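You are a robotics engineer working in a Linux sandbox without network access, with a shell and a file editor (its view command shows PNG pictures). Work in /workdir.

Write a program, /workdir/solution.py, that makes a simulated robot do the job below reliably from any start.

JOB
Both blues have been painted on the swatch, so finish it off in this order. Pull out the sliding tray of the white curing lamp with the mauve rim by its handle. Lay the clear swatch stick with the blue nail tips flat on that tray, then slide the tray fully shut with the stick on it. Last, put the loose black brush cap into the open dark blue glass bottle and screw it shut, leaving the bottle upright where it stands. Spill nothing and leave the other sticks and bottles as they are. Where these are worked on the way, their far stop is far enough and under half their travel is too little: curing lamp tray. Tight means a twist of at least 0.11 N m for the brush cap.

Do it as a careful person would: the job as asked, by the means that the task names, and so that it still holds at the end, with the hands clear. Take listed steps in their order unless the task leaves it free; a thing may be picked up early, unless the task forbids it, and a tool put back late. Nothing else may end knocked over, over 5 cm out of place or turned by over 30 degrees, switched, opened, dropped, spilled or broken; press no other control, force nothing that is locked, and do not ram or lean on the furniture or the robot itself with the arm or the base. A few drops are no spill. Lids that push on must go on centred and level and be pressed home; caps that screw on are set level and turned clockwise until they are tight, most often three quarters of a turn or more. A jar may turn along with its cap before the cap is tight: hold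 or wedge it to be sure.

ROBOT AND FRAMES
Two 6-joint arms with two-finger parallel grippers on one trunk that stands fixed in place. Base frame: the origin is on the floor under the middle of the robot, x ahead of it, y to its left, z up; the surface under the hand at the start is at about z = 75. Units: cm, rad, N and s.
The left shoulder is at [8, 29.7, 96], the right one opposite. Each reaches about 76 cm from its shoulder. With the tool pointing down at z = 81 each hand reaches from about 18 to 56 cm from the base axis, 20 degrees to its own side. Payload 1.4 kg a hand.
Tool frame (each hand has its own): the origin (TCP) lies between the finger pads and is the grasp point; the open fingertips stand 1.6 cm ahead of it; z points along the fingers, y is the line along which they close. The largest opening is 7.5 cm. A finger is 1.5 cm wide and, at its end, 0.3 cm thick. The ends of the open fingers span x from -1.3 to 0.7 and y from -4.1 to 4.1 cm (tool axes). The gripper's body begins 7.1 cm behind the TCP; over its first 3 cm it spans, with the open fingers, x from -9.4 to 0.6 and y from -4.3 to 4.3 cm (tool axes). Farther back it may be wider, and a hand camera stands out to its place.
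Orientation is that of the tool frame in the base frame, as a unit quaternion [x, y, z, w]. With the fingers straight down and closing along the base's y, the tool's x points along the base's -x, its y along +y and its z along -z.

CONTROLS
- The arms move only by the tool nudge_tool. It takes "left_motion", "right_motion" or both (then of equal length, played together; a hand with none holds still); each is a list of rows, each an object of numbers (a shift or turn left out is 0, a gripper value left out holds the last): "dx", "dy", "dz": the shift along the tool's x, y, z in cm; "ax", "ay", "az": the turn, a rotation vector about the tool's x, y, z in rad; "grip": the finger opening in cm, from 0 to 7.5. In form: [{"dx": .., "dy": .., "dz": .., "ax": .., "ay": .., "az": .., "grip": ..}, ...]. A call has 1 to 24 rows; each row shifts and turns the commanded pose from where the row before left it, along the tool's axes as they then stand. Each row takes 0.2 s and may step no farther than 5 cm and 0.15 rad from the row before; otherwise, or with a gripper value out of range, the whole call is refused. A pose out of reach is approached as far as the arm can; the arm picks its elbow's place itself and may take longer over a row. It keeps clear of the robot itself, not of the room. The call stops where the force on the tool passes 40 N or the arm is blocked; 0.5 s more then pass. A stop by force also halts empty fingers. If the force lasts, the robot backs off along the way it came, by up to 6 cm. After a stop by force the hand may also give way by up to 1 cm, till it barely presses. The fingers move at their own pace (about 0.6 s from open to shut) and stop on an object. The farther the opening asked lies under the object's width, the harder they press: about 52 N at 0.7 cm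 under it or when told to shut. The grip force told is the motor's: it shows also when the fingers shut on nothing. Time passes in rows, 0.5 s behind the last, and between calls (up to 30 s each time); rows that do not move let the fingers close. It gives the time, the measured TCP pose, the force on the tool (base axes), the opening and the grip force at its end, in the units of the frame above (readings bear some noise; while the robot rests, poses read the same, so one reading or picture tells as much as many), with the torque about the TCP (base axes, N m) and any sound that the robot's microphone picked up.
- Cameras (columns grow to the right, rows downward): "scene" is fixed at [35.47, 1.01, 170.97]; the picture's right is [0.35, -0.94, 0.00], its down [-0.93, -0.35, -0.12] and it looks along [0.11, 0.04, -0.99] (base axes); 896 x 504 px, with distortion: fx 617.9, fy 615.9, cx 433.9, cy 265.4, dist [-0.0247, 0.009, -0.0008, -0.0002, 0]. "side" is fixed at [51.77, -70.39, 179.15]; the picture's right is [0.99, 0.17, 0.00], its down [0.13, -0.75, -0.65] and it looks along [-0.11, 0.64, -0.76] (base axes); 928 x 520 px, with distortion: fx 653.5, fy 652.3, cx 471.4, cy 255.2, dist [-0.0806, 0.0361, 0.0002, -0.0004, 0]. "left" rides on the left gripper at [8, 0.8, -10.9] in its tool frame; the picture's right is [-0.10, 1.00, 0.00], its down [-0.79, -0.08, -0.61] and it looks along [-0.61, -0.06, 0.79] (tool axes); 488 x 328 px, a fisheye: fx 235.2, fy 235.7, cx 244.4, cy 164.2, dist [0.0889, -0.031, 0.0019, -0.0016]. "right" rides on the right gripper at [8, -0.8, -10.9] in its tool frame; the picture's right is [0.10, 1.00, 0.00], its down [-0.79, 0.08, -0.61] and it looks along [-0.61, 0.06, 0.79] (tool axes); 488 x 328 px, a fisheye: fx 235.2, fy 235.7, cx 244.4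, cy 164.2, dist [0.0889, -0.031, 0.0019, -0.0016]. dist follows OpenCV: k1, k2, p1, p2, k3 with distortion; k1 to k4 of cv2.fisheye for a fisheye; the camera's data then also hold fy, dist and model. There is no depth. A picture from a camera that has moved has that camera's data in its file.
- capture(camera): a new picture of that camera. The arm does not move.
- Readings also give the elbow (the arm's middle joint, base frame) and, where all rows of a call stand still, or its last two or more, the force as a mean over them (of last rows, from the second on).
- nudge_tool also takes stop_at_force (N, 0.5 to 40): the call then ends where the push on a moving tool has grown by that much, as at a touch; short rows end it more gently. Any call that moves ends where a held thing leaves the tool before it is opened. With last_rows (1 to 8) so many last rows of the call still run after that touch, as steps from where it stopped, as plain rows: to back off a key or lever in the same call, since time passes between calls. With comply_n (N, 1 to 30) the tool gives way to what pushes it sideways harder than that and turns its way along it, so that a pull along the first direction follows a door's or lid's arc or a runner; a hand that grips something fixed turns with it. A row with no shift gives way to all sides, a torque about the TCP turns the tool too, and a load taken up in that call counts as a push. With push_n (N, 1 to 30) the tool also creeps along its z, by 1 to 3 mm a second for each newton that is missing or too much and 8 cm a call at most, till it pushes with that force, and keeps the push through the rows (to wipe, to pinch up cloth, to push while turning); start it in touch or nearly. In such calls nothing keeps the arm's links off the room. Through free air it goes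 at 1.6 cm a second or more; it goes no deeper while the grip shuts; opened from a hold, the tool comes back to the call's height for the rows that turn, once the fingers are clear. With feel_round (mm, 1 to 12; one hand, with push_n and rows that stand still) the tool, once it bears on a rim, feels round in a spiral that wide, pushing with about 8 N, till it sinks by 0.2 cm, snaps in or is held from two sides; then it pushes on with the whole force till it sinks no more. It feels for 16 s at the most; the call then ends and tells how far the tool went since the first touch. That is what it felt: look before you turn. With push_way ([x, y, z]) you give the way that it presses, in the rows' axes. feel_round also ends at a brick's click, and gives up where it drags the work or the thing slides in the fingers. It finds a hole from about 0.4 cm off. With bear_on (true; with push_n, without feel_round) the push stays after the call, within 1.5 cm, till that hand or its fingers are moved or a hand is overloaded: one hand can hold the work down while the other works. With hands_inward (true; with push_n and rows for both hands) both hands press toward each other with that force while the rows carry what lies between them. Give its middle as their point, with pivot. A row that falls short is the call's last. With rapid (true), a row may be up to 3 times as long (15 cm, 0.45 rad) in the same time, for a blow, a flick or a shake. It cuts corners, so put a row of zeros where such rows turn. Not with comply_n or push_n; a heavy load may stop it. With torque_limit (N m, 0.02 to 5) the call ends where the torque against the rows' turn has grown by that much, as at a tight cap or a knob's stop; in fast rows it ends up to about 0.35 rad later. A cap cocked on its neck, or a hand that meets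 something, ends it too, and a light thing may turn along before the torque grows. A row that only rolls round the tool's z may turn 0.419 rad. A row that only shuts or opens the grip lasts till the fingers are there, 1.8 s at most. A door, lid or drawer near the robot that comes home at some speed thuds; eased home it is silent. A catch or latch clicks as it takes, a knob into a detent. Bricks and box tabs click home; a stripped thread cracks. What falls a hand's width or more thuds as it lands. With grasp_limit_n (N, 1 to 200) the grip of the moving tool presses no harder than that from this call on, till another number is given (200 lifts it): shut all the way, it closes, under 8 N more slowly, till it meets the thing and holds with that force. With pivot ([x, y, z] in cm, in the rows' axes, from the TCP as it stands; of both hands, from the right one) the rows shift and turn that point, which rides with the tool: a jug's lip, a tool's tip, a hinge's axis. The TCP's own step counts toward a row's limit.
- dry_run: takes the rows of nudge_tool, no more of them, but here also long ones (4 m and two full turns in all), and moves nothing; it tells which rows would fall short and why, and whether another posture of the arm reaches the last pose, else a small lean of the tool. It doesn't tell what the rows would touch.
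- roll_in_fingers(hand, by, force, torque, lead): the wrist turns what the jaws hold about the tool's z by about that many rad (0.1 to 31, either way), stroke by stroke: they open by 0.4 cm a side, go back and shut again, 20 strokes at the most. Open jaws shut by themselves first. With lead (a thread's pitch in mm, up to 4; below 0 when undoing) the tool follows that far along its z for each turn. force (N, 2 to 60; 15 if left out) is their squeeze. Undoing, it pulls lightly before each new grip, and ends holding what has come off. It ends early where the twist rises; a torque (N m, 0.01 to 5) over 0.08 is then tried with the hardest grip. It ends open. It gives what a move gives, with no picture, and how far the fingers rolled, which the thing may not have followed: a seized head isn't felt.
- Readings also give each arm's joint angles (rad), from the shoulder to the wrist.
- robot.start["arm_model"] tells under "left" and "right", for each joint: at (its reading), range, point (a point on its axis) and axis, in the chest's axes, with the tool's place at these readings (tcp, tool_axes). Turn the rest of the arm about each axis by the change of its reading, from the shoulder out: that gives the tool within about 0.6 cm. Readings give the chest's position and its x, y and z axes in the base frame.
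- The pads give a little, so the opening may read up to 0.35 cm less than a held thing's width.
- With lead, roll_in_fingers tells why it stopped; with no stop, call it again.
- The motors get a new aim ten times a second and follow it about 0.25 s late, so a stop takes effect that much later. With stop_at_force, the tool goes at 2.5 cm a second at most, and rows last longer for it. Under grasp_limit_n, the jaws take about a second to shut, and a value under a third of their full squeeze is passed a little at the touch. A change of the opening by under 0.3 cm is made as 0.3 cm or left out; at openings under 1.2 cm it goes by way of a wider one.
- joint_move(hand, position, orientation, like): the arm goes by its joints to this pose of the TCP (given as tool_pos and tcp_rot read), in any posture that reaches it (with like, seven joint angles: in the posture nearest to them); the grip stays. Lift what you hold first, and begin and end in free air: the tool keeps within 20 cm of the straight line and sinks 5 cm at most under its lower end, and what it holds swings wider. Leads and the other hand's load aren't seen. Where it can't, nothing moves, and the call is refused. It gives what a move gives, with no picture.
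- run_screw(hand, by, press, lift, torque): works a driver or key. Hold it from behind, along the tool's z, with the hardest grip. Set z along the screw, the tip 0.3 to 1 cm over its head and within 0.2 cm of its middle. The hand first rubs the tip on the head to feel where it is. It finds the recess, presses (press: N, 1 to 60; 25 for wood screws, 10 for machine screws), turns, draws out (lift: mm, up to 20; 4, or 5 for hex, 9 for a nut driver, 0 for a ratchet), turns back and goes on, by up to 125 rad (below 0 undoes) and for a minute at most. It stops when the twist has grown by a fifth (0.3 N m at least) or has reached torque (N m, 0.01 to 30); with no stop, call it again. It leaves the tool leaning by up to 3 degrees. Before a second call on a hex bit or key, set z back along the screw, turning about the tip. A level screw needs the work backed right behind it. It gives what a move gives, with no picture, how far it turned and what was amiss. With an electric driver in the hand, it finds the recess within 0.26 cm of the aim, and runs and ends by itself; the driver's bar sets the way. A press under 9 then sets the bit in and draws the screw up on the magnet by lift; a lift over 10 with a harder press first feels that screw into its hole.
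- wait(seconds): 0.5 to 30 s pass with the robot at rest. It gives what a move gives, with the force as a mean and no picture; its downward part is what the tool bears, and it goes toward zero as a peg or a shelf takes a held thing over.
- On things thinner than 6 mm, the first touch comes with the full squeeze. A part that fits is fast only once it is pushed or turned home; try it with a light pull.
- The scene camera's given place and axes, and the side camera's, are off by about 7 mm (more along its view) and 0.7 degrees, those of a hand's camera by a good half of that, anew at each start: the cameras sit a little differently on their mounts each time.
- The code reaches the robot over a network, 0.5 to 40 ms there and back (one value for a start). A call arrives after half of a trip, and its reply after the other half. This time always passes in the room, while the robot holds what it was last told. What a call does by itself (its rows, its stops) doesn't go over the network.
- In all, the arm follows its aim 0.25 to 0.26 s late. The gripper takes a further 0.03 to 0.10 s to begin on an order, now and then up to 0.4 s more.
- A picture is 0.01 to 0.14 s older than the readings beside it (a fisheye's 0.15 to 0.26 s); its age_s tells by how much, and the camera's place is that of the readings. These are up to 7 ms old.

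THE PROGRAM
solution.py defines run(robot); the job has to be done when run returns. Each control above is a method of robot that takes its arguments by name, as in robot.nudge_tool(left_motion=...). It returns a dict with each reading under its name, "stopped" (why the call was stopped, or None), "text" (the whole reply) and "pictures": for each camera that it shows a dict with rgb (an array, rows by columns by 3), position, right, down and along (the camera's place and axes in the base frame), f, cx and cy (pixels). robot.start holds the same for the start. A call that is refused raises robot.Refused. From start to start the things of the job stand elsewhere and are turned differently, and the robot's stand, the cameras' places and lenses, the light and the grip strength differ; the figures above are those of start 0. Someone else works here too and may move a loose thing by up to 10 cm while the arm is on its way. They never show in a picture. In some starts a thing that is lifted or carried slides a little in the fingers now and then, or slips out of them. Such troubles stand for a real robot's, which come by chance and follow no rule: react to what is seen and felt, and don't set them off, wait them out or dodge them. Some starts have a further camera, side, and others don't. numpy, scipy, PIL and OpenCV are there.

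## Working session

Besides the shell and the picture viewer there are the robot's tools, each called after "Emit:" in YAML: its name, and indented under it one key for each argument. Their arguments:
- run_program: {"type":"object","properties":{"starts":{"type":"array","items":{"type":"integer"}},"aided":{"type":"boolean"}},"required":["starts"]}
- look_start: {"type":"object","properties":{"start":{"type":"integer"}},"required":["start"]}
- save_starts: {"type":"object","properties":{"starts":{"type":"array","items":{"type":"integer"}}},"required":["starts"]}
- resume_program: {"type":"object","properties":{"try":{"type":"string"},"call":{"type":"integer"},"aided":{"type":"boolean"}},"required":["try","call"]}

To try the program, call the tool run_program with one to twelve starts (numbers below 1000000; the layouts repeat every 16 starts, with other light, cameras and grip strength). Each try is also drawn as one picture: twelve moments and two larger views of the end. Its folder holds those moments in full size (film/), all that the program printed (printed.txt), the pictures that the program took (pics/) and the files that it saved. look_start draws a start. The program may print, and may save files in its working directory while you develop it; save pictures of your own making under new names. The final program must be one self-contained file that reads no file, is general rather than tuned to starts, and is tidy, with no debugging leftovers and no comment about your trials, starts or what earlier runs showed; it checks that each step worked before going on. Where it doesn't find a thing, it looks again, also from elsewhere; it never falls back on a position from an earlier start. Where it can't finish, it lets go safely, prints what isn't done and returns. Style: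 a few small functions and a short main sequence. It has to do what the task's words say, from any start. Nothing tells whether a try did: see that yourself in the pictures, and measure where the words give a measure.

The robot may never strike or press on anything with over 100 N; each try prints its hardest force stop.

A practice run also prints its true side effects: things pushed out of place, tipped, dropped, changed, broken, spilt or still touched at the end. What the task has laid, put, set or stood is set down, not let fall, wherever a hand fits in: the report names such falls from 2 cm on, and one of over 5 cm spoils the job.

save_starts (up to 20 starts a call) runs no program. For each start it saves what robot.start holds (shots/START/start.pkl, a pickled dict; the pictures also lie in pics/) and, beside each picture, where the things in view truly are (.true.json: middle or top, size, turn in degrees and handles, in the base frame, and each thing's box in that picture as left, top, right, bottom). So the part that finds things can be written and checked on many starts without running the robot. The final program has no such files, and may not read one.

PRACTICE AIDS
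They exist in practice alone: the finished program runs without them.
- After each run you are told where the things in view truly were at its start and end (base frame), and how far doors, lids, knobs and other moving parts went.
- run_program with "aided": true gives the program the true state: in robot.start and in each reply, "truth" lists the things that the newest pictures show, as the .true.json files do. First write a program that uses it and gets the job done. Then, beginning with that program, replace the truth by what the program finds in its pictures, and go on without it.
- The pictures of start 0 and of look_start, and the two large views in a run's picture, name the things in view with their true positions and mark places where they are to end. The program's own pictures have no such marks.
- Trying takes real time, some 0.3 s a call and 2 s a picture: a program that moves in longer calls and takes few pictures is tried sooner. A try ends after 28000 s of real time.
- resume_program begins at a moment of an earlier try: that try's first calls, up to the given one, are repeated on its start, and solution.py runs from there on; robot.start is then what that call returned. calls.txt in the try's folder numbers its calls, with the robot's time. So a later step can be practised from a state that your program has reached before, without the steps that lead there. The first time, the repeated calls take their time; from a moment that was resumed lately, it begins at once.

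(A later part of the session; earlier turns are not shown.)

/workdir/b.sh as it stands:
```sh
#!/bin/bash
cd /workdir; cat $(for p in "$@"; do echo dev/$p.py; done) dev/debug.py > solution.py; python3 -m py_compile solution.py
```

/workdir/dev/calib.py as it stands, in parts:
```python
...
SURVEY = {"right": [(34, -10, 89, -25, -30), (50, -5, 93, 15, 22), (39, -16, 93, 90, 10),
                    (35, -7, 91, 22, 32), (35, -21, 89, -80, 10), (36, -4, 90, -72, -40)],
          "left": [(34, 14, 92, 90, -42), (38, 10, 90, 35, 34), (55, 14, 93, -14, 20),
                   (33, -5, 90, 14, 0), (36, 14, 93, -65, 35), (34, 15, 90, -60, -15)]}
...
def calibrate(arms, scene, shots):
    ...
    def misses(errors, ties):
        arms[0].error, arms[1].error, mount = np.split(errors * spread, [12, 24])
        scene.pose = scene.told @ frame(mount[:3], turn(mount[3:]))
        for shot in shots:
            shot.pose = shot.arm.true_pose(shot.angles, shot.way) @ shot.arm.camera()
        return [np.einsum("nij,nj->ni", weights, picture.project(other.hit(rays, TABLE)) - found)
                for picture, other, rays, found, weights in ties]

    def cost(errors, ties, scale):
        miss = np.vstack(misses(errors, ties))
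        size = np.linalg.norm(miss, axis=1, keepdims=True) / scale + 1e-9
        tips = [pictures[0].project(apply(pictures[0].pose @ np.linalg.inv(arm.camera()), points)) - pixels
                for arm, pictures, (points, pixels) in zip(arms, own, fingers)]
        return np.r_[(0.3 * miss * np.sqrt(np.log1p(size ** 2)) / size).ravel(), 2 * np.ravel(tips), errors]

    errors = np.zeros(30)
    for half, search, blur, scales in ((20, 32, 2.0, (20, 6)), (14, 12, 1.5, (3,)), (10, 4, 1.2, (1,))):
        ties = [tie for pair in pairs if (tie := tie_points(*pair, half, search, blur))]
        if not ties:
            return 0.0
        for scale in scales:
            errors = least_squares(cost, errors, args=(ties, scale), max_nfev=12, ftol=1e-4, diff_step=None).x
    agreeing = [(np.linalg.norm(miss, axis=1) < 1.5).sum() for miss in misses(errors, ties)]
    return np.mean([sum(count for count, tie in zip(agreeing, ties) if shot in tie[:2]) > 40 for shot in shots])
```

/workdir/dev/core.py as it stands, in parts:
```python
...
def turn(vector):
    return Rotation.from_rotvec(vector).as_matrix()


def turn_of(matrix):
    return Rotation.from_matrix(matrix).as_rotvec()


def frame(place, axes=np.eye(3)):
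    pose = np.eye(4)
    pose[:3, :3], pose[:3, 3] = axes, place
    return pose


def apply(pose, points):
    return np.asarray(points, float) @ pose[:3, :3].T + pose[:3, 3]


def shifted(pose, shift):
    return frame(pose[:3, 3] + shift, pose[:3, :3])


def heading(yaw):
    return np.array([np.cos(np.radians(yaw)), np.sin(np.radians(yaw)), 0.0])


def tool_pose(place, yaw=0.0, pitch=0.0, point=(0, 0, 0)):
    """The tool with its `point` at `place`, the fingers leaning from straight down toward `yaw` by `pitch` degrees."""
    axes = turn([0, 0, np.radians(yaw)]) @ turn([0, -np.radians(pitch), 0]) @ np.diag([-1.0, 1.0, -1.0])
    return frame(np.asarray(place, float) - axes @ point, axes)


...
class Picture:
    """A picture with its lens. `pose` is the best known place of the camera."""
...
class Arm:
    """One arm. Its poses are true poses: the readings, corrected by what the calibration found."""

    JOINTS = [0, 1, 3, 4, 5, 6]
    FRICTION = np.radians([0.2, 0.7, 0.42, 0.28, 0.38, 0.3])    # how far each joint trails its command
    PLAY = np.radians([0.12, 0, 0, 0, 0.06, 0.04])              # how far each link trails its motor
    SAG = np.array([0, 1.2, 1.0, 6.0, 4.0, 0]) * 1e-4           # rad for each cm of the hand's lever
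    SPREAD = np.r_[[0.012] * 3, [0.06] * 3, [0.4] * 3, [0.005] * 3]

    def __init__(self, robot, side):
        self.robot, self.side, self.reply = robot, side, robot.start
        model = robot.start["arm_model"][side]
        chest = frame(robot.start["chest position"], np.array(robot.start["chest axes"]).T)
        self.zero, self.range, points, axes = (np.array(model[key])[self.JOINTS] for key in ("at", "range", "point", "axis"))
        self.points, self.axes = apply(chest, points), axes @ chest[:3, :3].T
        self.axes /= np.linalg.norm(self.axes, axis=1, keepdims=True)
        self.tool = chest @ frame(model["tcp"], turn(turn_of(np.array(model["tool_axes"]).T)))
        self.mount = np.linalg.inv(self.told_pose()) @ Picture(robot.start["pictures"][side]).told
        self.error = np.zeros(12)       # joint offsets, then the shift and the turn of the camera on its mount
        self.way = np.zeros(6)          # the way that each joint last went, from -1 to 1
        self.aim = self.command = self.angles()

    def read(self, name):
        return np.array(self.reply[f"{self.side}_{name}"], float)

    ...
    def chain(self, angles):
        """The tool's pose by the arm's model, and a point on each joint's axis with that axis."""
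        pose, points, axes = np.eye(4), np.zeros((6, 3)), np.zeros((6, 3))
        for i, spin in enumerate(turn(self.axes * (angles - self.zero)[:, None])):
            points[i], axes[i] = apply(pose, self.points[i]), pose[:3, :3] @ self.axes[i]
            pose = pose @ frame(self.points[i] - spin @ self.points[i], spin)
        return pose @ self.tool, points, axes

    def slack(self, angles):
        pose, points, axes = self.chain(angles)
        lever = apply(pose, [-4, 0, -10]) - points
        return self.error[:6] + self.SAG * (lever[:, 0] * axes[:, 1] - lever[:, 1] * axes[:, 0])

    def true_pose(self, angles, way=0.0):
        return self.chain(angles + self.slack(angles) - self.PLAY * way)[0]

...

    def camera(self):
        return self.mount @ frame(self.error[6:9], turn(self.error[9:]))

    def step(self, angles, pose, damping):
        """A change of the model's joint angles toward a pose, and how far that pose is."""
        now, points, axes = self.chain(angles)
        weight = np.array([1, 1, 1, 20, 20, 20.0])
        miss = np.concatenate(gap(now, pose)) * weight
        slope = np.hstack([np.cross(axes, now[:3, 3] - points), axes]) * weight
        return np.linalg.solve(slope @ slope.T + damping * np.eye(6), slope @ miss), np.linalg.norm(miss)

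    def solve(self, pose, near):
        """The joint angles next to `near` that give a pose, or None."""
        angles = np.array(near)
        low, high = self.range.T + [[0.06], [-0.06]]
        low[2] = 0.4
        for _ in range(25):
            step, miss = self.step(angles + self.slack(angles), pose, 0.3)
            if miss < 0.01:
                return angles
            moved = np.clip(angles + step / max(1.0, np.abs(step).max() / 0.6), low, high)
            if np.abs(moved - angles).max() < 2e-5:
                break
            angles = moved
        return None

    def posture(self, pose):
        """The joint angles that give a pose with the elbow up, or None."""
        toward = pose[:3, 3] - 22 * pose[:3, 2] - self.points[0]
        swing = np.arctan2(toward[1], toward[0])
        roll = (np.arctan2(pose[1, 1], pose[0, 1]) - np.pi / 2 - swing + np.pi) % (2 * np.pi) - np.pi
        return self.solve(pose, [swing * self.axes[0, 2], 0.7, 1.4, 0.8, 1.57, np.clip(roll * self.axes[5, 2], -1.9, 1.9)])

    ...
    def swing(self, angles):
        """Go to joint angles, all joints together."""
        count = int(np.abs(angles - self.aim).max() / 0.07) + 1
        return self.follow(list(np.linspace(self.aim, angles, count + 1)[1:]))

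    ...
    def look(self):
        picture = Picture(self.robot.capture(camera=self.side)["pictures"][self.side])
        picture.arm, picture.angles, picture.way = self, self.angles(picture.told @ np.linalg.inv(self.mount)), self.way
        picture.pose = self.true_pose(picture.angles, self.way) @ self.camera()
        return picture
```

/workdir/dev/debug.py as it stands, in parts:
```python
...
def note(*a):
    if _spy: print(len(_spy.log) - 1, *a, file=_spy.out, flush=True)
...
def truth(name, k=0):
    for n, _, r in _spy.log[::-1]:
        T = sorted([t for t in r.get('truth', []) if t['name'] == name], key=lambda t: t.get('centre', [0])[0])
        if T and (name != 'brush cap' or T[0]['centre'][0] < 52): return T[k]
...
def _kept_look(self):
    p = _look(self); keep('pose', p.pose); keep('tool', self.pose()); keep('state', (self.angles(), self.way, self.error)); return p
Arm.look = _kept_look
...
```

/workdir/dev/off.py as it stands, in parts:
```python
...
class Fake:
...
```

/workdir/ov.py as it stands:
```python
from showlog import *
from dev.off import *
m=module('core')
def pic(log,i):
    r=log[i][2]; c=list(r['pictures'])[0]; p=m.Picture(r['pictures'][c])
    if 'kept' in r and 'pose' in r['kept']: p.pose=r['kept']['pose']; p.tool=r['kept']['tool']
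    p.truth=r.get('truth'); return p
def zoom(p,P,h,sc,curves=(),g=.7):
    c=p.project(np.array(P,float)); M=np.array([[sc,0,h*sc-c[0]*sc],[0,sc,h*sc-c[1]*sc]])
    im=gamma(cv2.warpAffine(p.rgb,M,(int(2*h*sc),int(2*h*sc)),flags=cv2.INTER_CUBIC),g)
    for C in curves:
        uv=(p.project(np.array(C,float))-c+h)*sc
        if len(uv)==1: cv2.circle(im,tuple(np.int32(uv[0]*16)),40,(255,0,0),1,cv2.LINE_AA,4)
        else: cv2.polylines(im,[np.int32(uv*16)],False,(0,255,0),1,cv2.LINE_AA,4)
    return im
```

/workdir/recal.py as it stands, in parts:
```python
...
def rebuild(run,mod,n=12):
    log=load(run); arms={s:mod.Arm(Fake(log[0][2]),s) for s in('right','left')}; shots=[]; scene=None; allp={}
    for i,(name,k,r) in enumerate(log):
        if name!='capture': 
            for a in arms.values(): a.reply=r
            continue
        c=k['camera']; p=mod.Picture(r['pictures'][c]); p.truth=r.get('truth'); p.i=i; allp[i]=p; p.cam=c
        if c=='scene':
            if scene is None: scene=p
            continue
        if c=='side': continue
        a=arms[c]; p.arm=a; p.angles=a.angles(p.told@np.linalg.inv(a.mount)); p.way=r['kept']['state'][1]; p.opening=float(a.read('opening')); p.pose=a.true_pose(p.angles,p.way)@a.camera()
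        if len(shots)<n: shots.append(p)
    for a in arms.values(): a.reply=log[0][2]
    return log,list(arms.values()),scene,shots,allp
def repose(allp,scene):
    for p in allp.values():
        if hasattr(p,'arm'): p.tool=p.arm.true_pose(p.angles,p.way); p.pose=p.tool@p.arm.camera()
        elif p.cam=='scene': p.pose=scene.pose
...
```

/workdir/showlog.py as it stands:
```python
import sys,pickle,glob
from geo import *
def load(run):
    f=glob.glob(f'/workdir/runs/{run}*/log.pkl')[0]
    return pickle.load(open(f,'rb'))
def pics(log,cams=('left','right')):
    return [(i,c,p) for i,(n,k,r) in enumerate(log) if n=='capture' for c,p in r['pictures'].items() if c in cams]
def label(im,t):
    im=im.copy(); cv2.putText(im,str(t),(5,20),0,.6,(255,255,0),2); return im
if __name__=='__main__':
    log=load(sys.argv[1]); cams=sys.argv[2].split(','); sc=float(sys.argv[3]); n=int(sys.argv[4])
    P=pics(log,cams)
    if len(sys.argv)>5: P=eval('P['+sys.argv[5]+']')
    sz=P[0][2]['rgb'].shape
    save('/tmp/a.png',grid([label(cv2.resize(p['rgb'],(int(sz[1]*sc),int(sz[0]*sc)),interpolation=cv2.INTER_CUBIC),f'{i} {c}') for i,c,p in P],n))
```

```bash
cd /workdir && ls /tmp/*.pkl; cat > dev/fit2.py <<'E'
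import sys; sys.path.insert(0,'/workdir'); sys.path.insert(0,'/workdir/dev')
from ov import *
from scipy.optimize import least_squares
import pnp,json,truth
def fit(D,arms,terms,verbose=False,anchor=None):
    prior=dict(off=[.012]*3+[.06]*3,mount=[.4]*3+[.005]*3,base=[1.5]*3,hand=[1.5]*3,brot=[.02]*2,k=[1.],sag=[1.]*4,kw=[1.]*3,gain=[.02]*6,elb=[1.]*3)
    pr=np.r_[np.tile(np.concatenate([prior[t] for t in terms]),2),[1.2]*3,[.015]*3]
    def unpack(x):
        O={}; i=0
        for s in arms:
            o=O[s]={t:np.zeros(len(n)) for t,n in prior.items()}
            for t in terms: o[t]=x[i:i+len(prior[t])]; i+=len(prior[t])
        return O,x[i:]
    def tool(a,o,q):
        T0,pts,ax=a.chain(q); lever=m.apply(T0,[-4,0,-10])-pts
        q2=q+o['off']+a.SAG*(1+np.r_[0,o['sag'],0])*(lever[:,0]*ax[:,1]-lever[:,1]*ax[:,0])+o['gain']*(q-[.5,.5,1.5,1,1.57,0])
        T=a.chain(q2)[0]
        T=m.shifted(T,-o['k'][0]*(T[:3,3]-T0[:3,3])+o['base']-(np.cross(ax[3:],T0[:3,3]-pts[3:])*(o['kw']*o['off'][3:])[:,None]).sum(0)+o['elb']@(pts[1:4]*0+np.array([pts[2]-pts[1],pts[3]-pts[2],pts[4]-pts[3]]))*.02)@m.frame(o['hand'])
        B=m.turn([*o['brot'],0]); T=m.frame(pts[0]+B@(T[:3,3]-pts[0]),B@T[:3,:3])
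        return T0,T
    def err(x):
        O,w=unpack(x); E=[]; W=m.turn(w[3:]); c0=np.array([50,-10,75])
        for c,q,pic,xx,*_ in D:
            a=arms[c]; o=O[c]; T0,T=tool(a,o,q); told=m.Picture(pic).told
            C=T@np.linalg.inv(T0)@told@m.frame(o['mount'][:3],m.turn(o['mount'][3:]))
            pc=W@(C[:3,3]-c0)+c0+w[:3]; dR=W@C[:3,:3]@told[:3,:3].T
            E.append(np.r_[pc-told[:3,3]-xx[:3],np.degrees(m.turn_of(dR@m.turn(xx[3:]).T))])
        return np.array(E)
    r=least_squares(lambda x:np.r_[(err(x)/[.1,.1,.1,.2,.2,.2]).ravel(),x/pr],np.zeros(len(pr)),x_scale=pr,loss='soft_l1',f_scale=2,max_nfev=15)
    E=err(r.x); O,w=unpack(r.x)
    print('  ',terms[2:],'cost %.0f'%r.cost,'rms',np.sqrt((E**2).mean(0)),'world',w[:3],np.degrees(w[3:]))
    if verbose:
      for s,o in O.items():
        print('       ',s,*[f'{t} {np.degrees(o[t]) if t in("off","brot") else o[t]}' for t in terms if t!='mount'])
        d=np.array([(lambda a,b:b[:3,3]-a[:3,3])(*tool(arms[s],o,x[1])) for x in D if x[0]==s]); print('          tcp error mean',d.mean(0),'sd',d.std(0))
for run in('003_start0','003_start7','003_start10'):
    out,st=pickle.load(open(f'/tmp/reg_{run}.pkl','rb')); D=[d for d in out if d[6]>80]; arms={s:m.Arm(Fake(st),s) for s in('right','left')}; print(run,len(D))
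    for extra in([],['base'],['hand'],['k'],['kw'],['brot'],['elb'],['base','hand']):
        fit(D,arms,['off','mount']+extra,extra in(['base'],['k'],['hand']))
E
python3 dev/fit2.py
```

```text
/tmp/pnp_003_start0.pkl
/tmp/pnp_003_start10.pkl
/tmp/pnp_003_start7.pkl
/tmp/reg_003_start0.pkl
/tmp/reg_003_start10.pkl
/tmp/reg_003_start7.pkl
003_start0 52
   [] cost 161 rms [0.14 0.13 0.07 0.16 0.23 0.16] world [ 1.07 -1.62  0.72] [ 0.27 -0.92 -0.3 ]
   ['base'] cost 100 rms [0.09 0.1  0.08 0.13 0.17 0.13] world [ 0.64 -0.54  0.26] [ 0.32 -0.76  0.47]
        right off [ 0.26  0.83 -0.06  0.83  2.49 -2.07] base [0.09 0.06 0.54]
          tcp error mean [-0.18 -0.74 -0.34] sd [0.21 0.1  0.24]
        left off [-0.02  0.59 -0.35  3.43  1.05 -6.4 ] base [ 0.92 -0.93 -0.14]
          tcp error mean [-0.05  0.32 -0.63] sd [0.42 0.38 0.37]
   ['hand'] cost 160 rms [0.14 0.13 0.07 0.16 0.23 0.16] world [ 1.07 -1.63  0.72] [ 0.27 -0.92 -0.3 ]
        right off [ 1.65  1.23 -0.97  1.39  2.42 -1.46] hand [-0.28 -0.18  0.24]
          tcp error mean [-0.4   0.05 -0.93] sd [0.27 0.31 0.28]
        left off [-0.34  1.31 -0.52  2.97  1.05 -5.97] hand [ 0.45  0.06 -0.34]
          tcp error mean [-1.01  1.44 -0.63] sd [0.44 0.51 0.49]
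   ['k'] cost 157 rms [0.15 0.13 0.07 0.15 0.21 0.15] world [ 1.   -1.52  0.63] [ 0.25 -0.88 -0.25]
        right off [ 1.52  1.16 -0.95  1.41  2.43 -1.58] k [0.06]
          tcp error mean [-0.49  0.06 -0.67] sd [0.14 0.13 0.23]
        left off [-0.39  1.28 -0.4   2.89  1.09 -6.08] k [0.14]
          tcp error mean [-0.61  1.18 -0.79] sd [0.36 0.3  0.33]
   ['kw'] cost 140 rms [0.13 0.11 0.1  0.14 0.19 0.14] world [ 0.95 -1.74  0.38] [ 0.26 -0.74 -0.39]
   ['brot'] cost 140 rms [0.12 0.12 0.08 0.17 0.19 0.16] world [ 0.86 -1.76  0.26] [-0.25 -0.19 -0.3 ]
   ['elb'] cost 135 rms [0.11 0.13 0.06 0.14 0.2  0.15] world [ 0.74 -1.93  0.6 ] [ 0.26 -0.89 -0.58]
   ['base', 'hand'] cost 98 rms [0.09 0.1  0.08 0.13 0.17 0.13] world [ 0.64 -0.54  0.26] [ 0.31 -0.76  0.47]
003_start7 52
   [] cost 122 rms [0.09 0.1  0.09 0.18 0.2  0.17] world [-0.79  0.69  0.47] [ 0.37 -0.69  0.22]
   ['base'] cost 113 rms [0.08 0.09 0.09 0.18 0.19 0.17] world [-0.47  0.32  0.19] [ 0.36 -0.63  0.05]
        right off [ 0.28  0.27 -0.11 -1.15  1.75 -0.46] base [-0.28  0.45  0.18]
          tcp error mean [ 0.15  0.31 -0.23] sd [0.08 0.09 0.16]
        left off [ 0.21  0.07  0.02 -1.83  0.62  0.36] base [-0.45  0.05  0.13]
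          tcp error mean [ 0.03 -0.24 -0.18] sd [0.1  0.13 0.15]
   ['hand'] cost 121 rms [0.09 0.1  0.09 0.18 0.2  0.17] world [-0.79  0.69  0.47] [ 0.37 -0.69  0.22]
        right off [ 0.36  0.52 -0.31 -1.17  1.77 -0.23] hand [-0.52  0.02  0.18]
          tcp error mean [ 0.77 -0.07 -0.55] sd [0.17 0.42 0.32]
        left off [ 0.57  0.27 -0.12 -1.89  0.61  0.56] hand [ 0.17  0.22 -0.02]
          tcp error mean [ 0.31 -0.4  -0.39] sd [0.18 0.13 0.12]
   ['k'] cost 119 rms [0.09 0.1  0.09 0.18 0.19 0.17] world [-0.79  0.78  0.37] [ 0.42 -0.62  0.3 ]
        right off [ 0.17  0.86 -0.45 -1.4   1.85 -0.34] k [0.3]
          tcp error mean [ 0.46 -0.09 -0.43] sd [0.06 0.09 0.14]
        left off [ 0.59  0.11 -0.11 -1.81  0.58  0.48] k [-0.1]
          tcp error mean [ 0.41 -0.61 -0.3 ] sd [0.16 0.16 0.17]
   ['kw'] cost 112 rms [0.08 0.09 0.08 0.18 0.19 0.17] world [-0.8   0.79  0.3 ] [ 0.33 -0.57  0.35]
   ['brot'] cost 119 rms [0.08 0.1  0.09 0.17 0.2  0.18] world [-0.92  0.63  0.2 ] [ 0.29 -0.31  0.17]
   ['elb'] cost 117 rms [0.08 0.1  0.08 0.18 0.2  0.17] world [-0.82  0.67  0.36] [ 0.38 -0.71  0.19]
   ['base', 'hand'] cost 111 rms [0.08 0.09 0.09 0.18 0.19 0.17] world [-0.47  0.32  0.19] [ 0.36 -0.63  0.05]
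003_start10 52
   [] cost 89 rms [0.07 0.08 0.07 0.17 0.15 0.14] world [ 1.34 -0.67  0.38] [-0.06 -0.87  1.  ]
   ['base'] cost 81 rms [0.06 0.08 0.07 0.17 0.15 0.14] world [ 0.68 -0.66  0.16] [-0.05 -0.81  0.34]
        right off [-0.03  0.44  0.18  1.96 -0.09 -2.57] base [ 0.88 -0.36  0.2 ]
          tcp error mean [-0.09 -0.93 -0.47] sd [0.19 0.2  0.25]
        left off [-0.05 -0.07 -0.05  1.22  1.05 -0.14] base [ 0.18 -0.66  0.03]
          tcp error mean [-0.15 -0.1  -0.2 ] sd [0.11 0.12 0.16]
   ['hand'] cost 87 rms [0.07 0.08 0.07 0.17 0.15 0.14] world [ 1.34 -0.67  0.39] [-0.06 -0.87  1.  ]
        right off [-0.51  0.6  -0.07  2.06 -0.11 -2.42] hand [-0.37  0.31  0.15]
          tcp error mean [-0.52 -0.65 -0.75] sd [0.21 0.28 0.19]
        left off [ 0.75  0.15 -0.09  1.08  1.04 -0.02] hand [-0.38 -0.04  0.38]
          tcp error mean [-0.3  -0.02 -0.66] sd [0.18 0.26 0.2 ]
   ['k'] cost 89 rms [0.07 0.08 0.07 0.17 0.15 0.14] world [ 1.34 -0.67  0.37] [-0.06 -0.87  0.99]
        right off [-0.51  0.58 -0.04  2.05 -0.11 -2.4 ] k [0.02]
          tcp error mean [-0.75 -0.79 -0.65] sd [0.2  0.18 0.25]
        left off [ 0.74  0.14 -0.1   1.09  1.04 -0.02] k [-0.01]
          tcp error mean [-0.58  0.06 -0.35] sd [0.08 0.14 0.17]
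   ['kw'] cost 88 rms [0.07 0.08 0.07 0.17 0.15 0.14] world [ 1.33 -0.67  0.33] [-0.1  -0.85  1.  ]
   ['brot'] cost 84 rms [0.07 0.08 0.06 0.15 0.14 0.14] world [ 1.22 -0.63  0.01] [-0.13 -0.38  1.07]
   ['elb'] cost 86 rms [0.07 0.08 0.07 0.17 0.15 0.14] world [ 1.3  -0.84  0.3 ] [-0.07 -0.88  0.85]
   ['base', 'hand'] cost 80 rms [0.06 0.08 0.07 0.17 0.15 0.14] world [ 0.68 -0.66  0.16] [-0.05 -0.82  0.34]
```

```bash
cd /workdir && python3 - <<'E'
s=open('dev/fit2.py').read()
s=s.replace("print('          tcp error mean',d.mean(0),'sd',d.std(0))","f=lambda q:(lambda a,b:b[:3,3]-a[:3,3])(*tool(arms[s],o,q)); print('          tcp error mean',d.mean(0),'start',f(arms[s].aim),'zero',f(arms[s].zero),arms[s].aim,arms[s].zero)")
s=s.replace("gain=[.02]*6,","gain=[.02]*6,pin=[.3]*3,pin0=[.3]*3,")
s=s.replace("        B=m.turn([*o['brot'],0])","""        for key,ref in(('pin',a.aim),('pin0',a.zero)):
            if key in terms: T=m.shifted(T,o[key]+a.chain(ref)[0][:3,3]-a.chain(ref+o['off'])[0][:3,3])
        B=m.turn([*o['brot'],0])""")
s=s[:s.index("    for extra in")]+"    for extra in(['base'],['pin'],['pin0'],['pin','sag']): fit(D,arms,['off','mount']+extra,True)\n"
open('dev/fit2.py','w').write(s)
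E
python3 dev/fit2.py
```

```text
003_start0 52
   ['base'] cost 100 rms [0.09 0.1  0.08 0.13 0.17 0.13] world [ 0.64 -0.54  0.26] [ 0.32 -0.76  0.47]
        right off [ 0.26  0.83 -0.06  0.83  2.49 -2.07] base [0.09 0.06 0.54]
          tcp error mean [-0.18 -0.74 -0.34] start [ 0.23 -0.78 -0.05] zero [ 0.23 -0.78 -0.05] [0.74 0.24 1.56 1.34 1.57 0.74] [0.74 0.24 1.56 1.34 1.58 0.74]
        left off [-0.02  0.59 -0.35  3.43  1.05 -6.4 ] base [ 0.92 -0.93 -0.14]
          tcp error mean [-0.05  0.32 -0.63] start [-0.32  0.07 -0.13] zero [-0.32  0.07 -0.14] [0.15 0.23 1.64 1.25 1.58 0.14] [0.15 0.23 1.65 1.25 1.58 0.14]
   ['pin'] cost 101 rms [0.09 0.1  0.08 0.13 0.17 0.13] world [ 0.72 -0.75  0.31] [ 0.31 -0.76  0.77]
        right off [-0.04  0.85 -0.07  0.82  2.49 -2.04] pin [ 0.2  -0.41  0.06]
          tcp error mean [-0.27 -0.48 -0.39] start [ 0.16 -0.45 -0.1 ] zero [ 0.16 -0.45 -0.1 ] [0.74 0.24 1.56 1.34 1.57 0.74] [0.74 0.24 1.56 1.34 1.58 0.74]
        left off [ 0.27  0.59 -0.34  3.43  1.05 -6.38] pin [-0.15  0.34 -0.04]
          tcp error mean [-0.03  0.57 -0.67] start [-0.21  0.35 -0.18] zero [-0.21  0.35 -0.18] [0.15 0.23 1.64 1.25 1.58 0.14] [0.15 0.23 1.65 1.25 1.58 0.14]
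   ['pin0'] cost 101 rms [0.09 0.1  0.08 0.13 0.17 0.13] world [ 0.72 -0.75  0.31] [ 0.31 -0.76  0.77]
        right off [-0.04  0.85 -0.07  0.82  2.49 -2.04] pin0 [ 0.2  -0.41  0.06]
          tcp error mean [-0.27 -0.48 -0.39] start [ 0.16 -0.45 -0.1 ] zero [ 0.16 -0.45 -0.1 ] [0.74 0.24 1.56 1.34 1.57 0.74] [0.74 0.24 1.56 1.34 1.58 0.74]
        left off [ 0.27  0.59 -0.34  3.43  1.05 -6.38] pin0 [-0.15  0.34 -0.04]
          tcp error mean [-0.03  0.57 -0.67] start [-0.21  0.35 -0.18] zero [-0.21  0.35 -0.18] [0.15 0.23 1.64 1.25 1.58 0.14] [0.15 0.23 1.65 1.25 1.58 0.14]
   ['pin', 'sag'] cost 95 rms [0.09 0.1  0.07 0.11 0.16 0.13] world [ 0.74 -0.78  0.36] [ 0.29 -0.83  0.74]
        right off [-0.02  0.93  0.01  0.81  2.41 -2.04] pin [ 0.19 -0.41 -0.  ] sag [-0.21 -0.31  0.14  1.45]
          tcp error mean [-0.27 -0.46 -0.41] start [ 0.17 -0.43 -0.12] zero [ 0.17 -0.43 -0.12] [0.74 0.24 1.56 1.34 1.57 0.74] [0.74 0.24 1.56 1.34 1.58 0.74]
        left off [ 0.27  0.48 -0.39  3.49  0.99 -6.35] pin [-0.14  0.33  0.02] sag [ 0.47 -0.06  0.89  0.79]
          tcp error mean [-0.04  0.57 -0.69] start [-0.19  0.34 -0.17] zero [-0.2   0.34 -0.17] [0.15 0.23 1.64 1.25 1.58 0.14] [0.15 0.23 1.65 1.25 1.58 0.14]
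003_start7 52
   ['base'] cost 113 rms [0.08 0.09 0.09 0.18 0.19 0.17] world [-0.47  0.32  0.19] [ 0.36 -0.63  0.05]
        right off [ 0.28  0.27 -0.11 -1.15  1.75 -0.46] base [-0.28  0.45  0.18]
          tcp error mean [ 0.15  0.31 -0.23] start [ 0.35  0.47 -0.2 ] zero [ 0.35  0.47 -0.2 ] [0.71 0.18 1.51 1.45 1.57 0.71] [0.71 0.18 1.5  1.45 1.57 0.71]
        left off [ 0.21  0.07  0.02 -1.83  0.62  0.36] base [-0.45  0.05  0.13]
          tcp error mean [ 0.03 -0.24 -0.18] start [ 0.08  0.49 -0.18] zero [ 0.08  0.49 -0.18] [-0.66  0.41  1.41  1.31  1.58 -0.65] [-0.66  0.41  1.41  1.31  1.58 -0.65]
   ['pin'] cost 113 rms [0.08 0.09 0.09 0.18 0.19 0.17] world [-0.16  0.85  0.18] [ 0.36 -0.63  0.16]
        right off [ 0.17  0.28 -0.12 -1.14  1.75 -0.46] pin [ 0.05  0.01 -0.03]
          tcp error mean [-0.17 -0.19 -0.2 ] start [ 0.03 -0.01 -0.18] zero [ 0.03 -0.01 -0.18] [0.71 0.18 1.51 1.45 1.57 0.71] [0.71 0.18 1.5  1.45 1.57 0.71]
        left off [ 0.33  0.07  0.03 -1.83  0.62  0.36] pin [-0.06  0.04  0.04]
          tcp error mean [-0.25 -0.75 -0.16] start [-0.11  0.   -0.16] zero [-0.11  0.   -0.16] [-0.66  0.41  1.41  1.31  1.58 -0.65] [-0.66  0.41  1.41  1.31  1.58 -0.65]
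   ['pin0'] cost 113 rms [0.08 0.09 0.09 0.18 0.19 0.17] world [-0.16  0.85  0.18] [ 0.36 -0.63  0.16]
        right off [ 0.17  0.28 -0.12 -1.14  1.75 -0.46] pin0 [ 0.05  0.01 -0.03]
          tcp error mean [-0.17 -0.19 -0.2 ] start [ 0.03 -0.01 -0.18] zero [ 0.03 -0.01 -0.18] [0.71 0.18 1.51 1.45 1.57 0.71] [0.71 0.18 1.5  1.45 1.57 0.71]
        left off [ 0.33  0.07  0.03 -1.83  0.62  0.36] pin0 [-0.06  0.04  0.04]
          tcp error mean [-0.25 -0.75 -0.16] start [-0.11  0.   -0.16] zero [-0.11  0.   -0.16] [-0.66  0.41  1.41  1.31  1.58 -0.65] [-0.66  0.41  1.41  1.31  1.58 -0.65]
   ['pin', 'sag'] cost 105 rms [0.08 0.09 0.09 0.16 0.16 0.17] world [-0.18  0.83  0.19] [ 0.37 -0.62  0.14]
        right off [ 0.17  0.18 -0.1  -1.09  1.77 -0.48] pin [ 0.05  0.01 -0.02] sag [ 0.36  0.24 -1.14  0.82]
          tcp error mean [-0.15 -0.17 -0.25] start [ 0.02 -0.02 -0.22] zero [ 0.02 -0.02 -0.22] [0.71 0.18 1.51 1.45 1.57 0.71] [0.71 0.18 1.5  1.45 1.57 0.71]
        left off [ 0.33 -0.    0.06 -1.82  0.58  0.4 ] pin [-0.06  0.04  0.03] sag [ 0.18 -0.6   0.87 -0.17]
          tcp error mean [-0.24 -0.74 -0.16] start [-0.07  0.02 -0.16] zero [-0.07  0.02 -0.16] [-0.66  0.41  1.41  1.31  1.58 -0.65] [-0.66  0.41  1.41  1.31  1.58 -0.65]
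003_start10 52
   ['base'] cost 81 rms [0.06 0.08 0.07 0.17 0.15 0.14] world [ 0.68 -0.66  0.16] [-0.05 -0.81  0.34]
        right off [-0.03  0.44  0.18  1.96 -0.09 -2.57] base [ 0.88 -0.36  0.2 ]
          tcp error mean [-0.09 -0.93 -0.47] start [-0.03 -0.84 -0.07] zero [-0.03 -0.83 -0.07] [0.31 0.27 1.6  1.27 1.56 0.31] [0.31 0.27 1.6  1.27 1.56 0.31]
        left off [-0.05 -0.07 -0.05  1.22  1.05 -0.14] base [ 0.18 -0.66  0.03]
          tcp error mean [-0.15 -0.1  -0.2 ] start [-0.14 -0.1  -0.02] zero [-0.14 -0.1  -0.02] [0.51 0.21 1.67 1.25 1.58 0.51] [0.51 0.21 1.67 1.25 1.58 0.5 ]
   ['pin'] cost 82 rms [0.06 0.08 0.07 0.17 0.15 0.14] world [ 0.63 -1.09  0.26] [-0.05 -0.82  0.32]
        right off [-0.01  0.44  0.19  1.95 -0.1  -2.55] pin [ 0.08 -0.39 -0.02]
          tcp error mean [-0.04 -0.5  -0.57] start [ 0.02 -0.41 -0.17] zero [ 0.02 -0.4  -0.17] [0.31 0.27 1.6  1.27 1.56 0.31] [0.31 0.27 1.6  1.27 1.56 0.31]
        left off [-0.07 -0.07 -0.05  1.21  1.04 -0.12] pin [-0.04  0.29  0.03]
          tcp error mean [-0.1   0.32 -0.3 ] start [-0.09  0.32 -0.12] zero [-0.09  0.32 -0.12] [0.51 0.21 1.67 1.25 1.58 0.51] [0.51 0.21 1.67 1.25 1.58 0.5 ]
   ['pin0'] cost 82 rms [0.06 0.08 0.07 0.17 0.15 0.14] world [ 0.63 -1.09  0.26] [-0.05 -0.82  0.32]
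        right off [-0.01  0.44  0.19  1.95 -0.1  -2.55] pin0 [ 0.08 -0.39 -0.02]
          tcp error mean [-0.04 -0.5  -0.57] start [ 0.02 -0.41 -0.17] zero [ 0.02 -0.4  -0.17] [0.31 0.27 1.6  1.27 1.56 0.31] [0.31 0.27 1.6  1.27 1.56 0.31]
        left off [-0.06 -0.07 -0.05  1.21  1.04 -0.12] pin0 [-0.04  0.29  0.03]
          tcp error mean [-0.1   0.32 -0.3 ] start [-0.09  0.32 -0.12] zero [-0.09  0.32 -0.12] [0.51 0.21 1.67 1.25 1.58 0.51] [0.51 0.21 1.67 1.25 1.58 0.5 ]
   ['pin', 'sag'] cost 79 rms [0.06 0.08 0.07 0.15 0.14 0.14] world [ 0.66 -1.09  0.33] [-0.07 -0.9   0.33]
        right off [-0.02  0.44  0.18  1.95 -0.16 -2.54] pin [ 0.09 -0.37 -0.03] sag [0.11 0.22 0.17 0.68]
          tcp error mean [-0.06 -0.5  -0.62] start [ 0.02 -0.4  -0.21] zero [ 0.02 -0.4  -0.21] [0.31 0.27 1.6  1.27 1.56 0.31] [0.31 0.27 1.6  1.27 1.56 0.31]
        left off [-0.05 -0.16 -0.04  1.26  0.99 -0.1 ] pin [-0.05  0.28  0.05] sag [ 0.4  -0.2   0.56  1.26]
          tcp error mean [-0.11  0.32 -0.34] start [-0.09  0.31 -0.13] zero [-0.09  0.31 -0.13] [0.51 0.21 1.67 1.25 1.58 0.51] [0.51 0.21 1.67 1.25 1.58 0.5 ]
```

```bash
cd /workdir && python3 showlog.py 009_start0 left,right 1.05 3 26:; python3 - <<'E'
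from showlog import *
log=load('009_start0')
for i in range(152,len(log)):
    n,k,r=log[i]
    if n!='capture': print(i,len(k.get('left_motion',[])),r['left_tool_pos'],r['left_force'],r['left_opening'],[l for l in r['text'].split('\n') if not l.startswith(('left','right','chest','time'))])
E
cp /tmp/a.png /tmp/b.png; python3 - <<'E'
from showlog import *
log=load('009_start0')
P=[p for p in pics(log) if p[0] in(128,130,131,132,133,125,126,127,129)]; print([p[0] for p in P])
E
```

```text
152 1 [63.16, 12.53, 79.27] [-9.0, 2.1, 1.5] 0.0 []
154 1 [63.61, 12.46, 79.31] [-11.0, 2.1, 2.5] 0.0 []
156 1 [63.14, 12.37, 79.11] [11.1, -3.5, -3.9] 0.0 []
157 1 [63.17, 13.23, 79.17] [4.3, 0.0, -1.6] 4.6 []
158 2 [60.64, 13.2, 79.33] [11.6, -3.1, -5.4] 4.64 []
159 5 [59.92, 13.29, 91.94] [-1.1, 0.8, -2.8] 7.44 []
161 13 [28.69, 41.57, 99.59] [0.1, -0.8, 0.0] 7.44 []
[]
```

View /tmp/b.png

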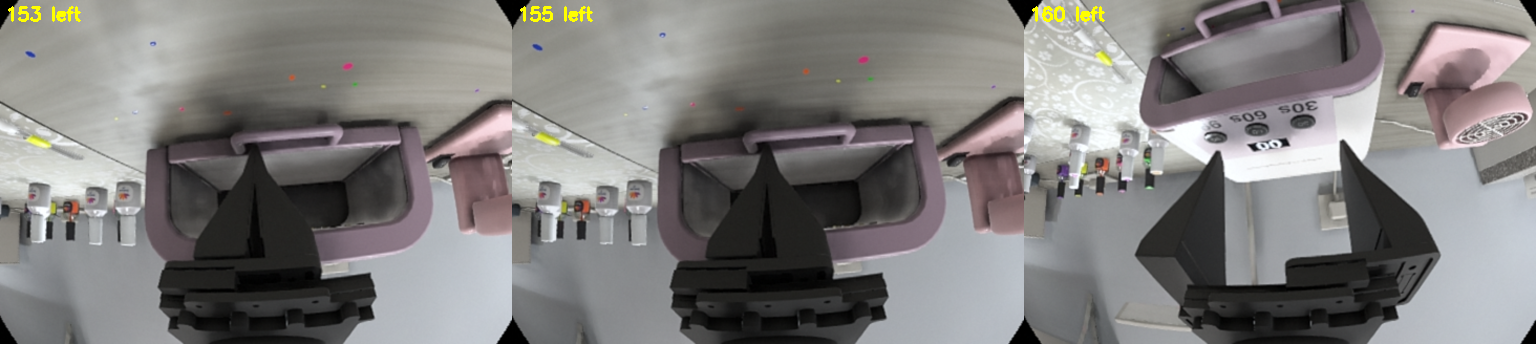

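```bash
cd /workdir
python3 - <<'E'
s=open('dev/core.py').read()
s=s.replace("SAG = np.array([0, 1.2, 1.0, 6.0, 4.0, 0]) * 1e-4 ","SAG = np.array([0, 1.4, 1.0, 7.0, 7.5, 0]) * 1e-4 ")
s=s.replace("    SPREAD = np.r_[[0.012] * 3, [0.06] * 3, [0.4] * 3, [0.005] * 3]\n",
"    SPREAD = np.r_[0.005, 0.009, 0.006, [0.06] * 3, 0.3, 0.35, 0.12, [0.4] * 3, [0.005] * 3]    # of the errors in assume()\n")
s=s.replace("""        self.error = np.zeros(12)       # joint offsets, then the shift and the turn of the camera on its mount
""","""        self.assume(np.zeros(15))
""")
s=s.replace('''    def read(self, name):''','''    def assume(self, errors):
        """Take on joint offsets, the tool's miss in the first posture, and the camera's shift and turn on its mount."""
        self.offsets, miss, shift, spin = np.split(errors, [6, 9, 12])
        self.shift = miss + self.tool[:3, 3] - self.chain(self.zero + self.offsets)[0][:3, 3]
        self.camera = self.mount @ frame(shift, turn(spin))

    def read(self, name):''')
s=s.replace("self.error[:6] +","self.offsets +")
s=s.replace("        return self.chain(angles + self.slack(angles) - self.PLAY * way)[0]","        return shifted(self.chain(angles + self.slack(angles) - self.PLAY * way)[0], self.shift)")
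s=s.replace('''    def camera(self):
        return self.mount @ frame(self.error[6:9], turn(self.error[9:]))

''','')
s=s.replace("self.step(angles + self.slack(angles), pose, 0.3)","self.step(angles + self.slack(angles), shifted(pose, -self.shift), 0.3)")
s=s.replace("self.camera()","self.camera")
open('dev/core.py','w').write(s)
s=open('dev/calib.py').read()
s=s.replace("arm.camera()","arm.camera")
s=s.replace("""        arms[0].error, arms[1].error, mount = np.split(errors * spread, [12, 24])
""","""        *own_errors, mount = np.split(errors * spread, [15, 30])
        for arm, values in zip(arms, own_errors):
            arm.assume(values)
""")
s=s.replace("errors = np.zeros(30)","errors = np.zeros(36)").replace(", diff_step=None","")
s=s.replace("    agreeing = [","    note('calib', errors[:15], errors[15:30], errors[30:])\n    agreeing = [")
open('dev/calib.py','w').write(s)
s=open('dev/debug.py').read(); s=s.replace("self.way, self.error))","self.way, None))"); open('dev/debug.py','w').write(s)
s=open('recal.py').read(); s=s.replace("camera()","camera"); open('recal.py','w').write(s)
E
cat > dev/survey_run.py <<'E'

def park(a): a.swing(a.posture(tool_pose([28,42*np.sign(a.points[0,1]),100])))
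def view(a,target,height,yaw,pitch,back=0):
    T=tool_pose([0,0,0],yaw,pitch); C=T@a.camera
    return shifted(T,np.array(target)+[0,0,height]-back*heading(yaw)-C[:3,3])
def run(robot):
    arms=R,L=[Arm(robot,s) for s in('right','left')]
    for a in arms: park(a)
    robot.capture(camera='scene')
    for a in arms:
        for *p,yaw,pitch in SURVEY[a.side]:
            a.swing(a.posture(tool_pose(p,yaw,pitch))); a.look()
        park(a)
    def see(a,c,heights,pitches,back,yaws):
        for hgt in heights:
          for pitch in pitches:
            for yaw in yaws:
                T=view(a,c,hgt,yaw,pitch,back); q=a.posture(T)
                if q is not None and T[2,3]>86.5 and T[0,3]>26: a.swing(q); a.look(); note(a.side,c,hgt,yaw,pitch); return
    h=truth('curing lamp tray')['handles'][0]
    see(L,h,[19],[20,25],14,[0,-10]); see(L,h,[21],[10,15,20],11,[-10,-20,0])
    see(L,truth('blue swatch stick')['centre'],[23],[0,10,-10],7,[0,-30,30,-60,60])
    park(L)
    see(R,truth('brush cap')['centre'],[23],[-10,0],4,[0,30,-30])
    see(R,truth('blue polish bottle')['centre'],[22],[-10,-5,0],0,[0,30,-30,-60,60])
    park(R)
E
./b.sh core calib survey_run
```

```text
(no output)
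```

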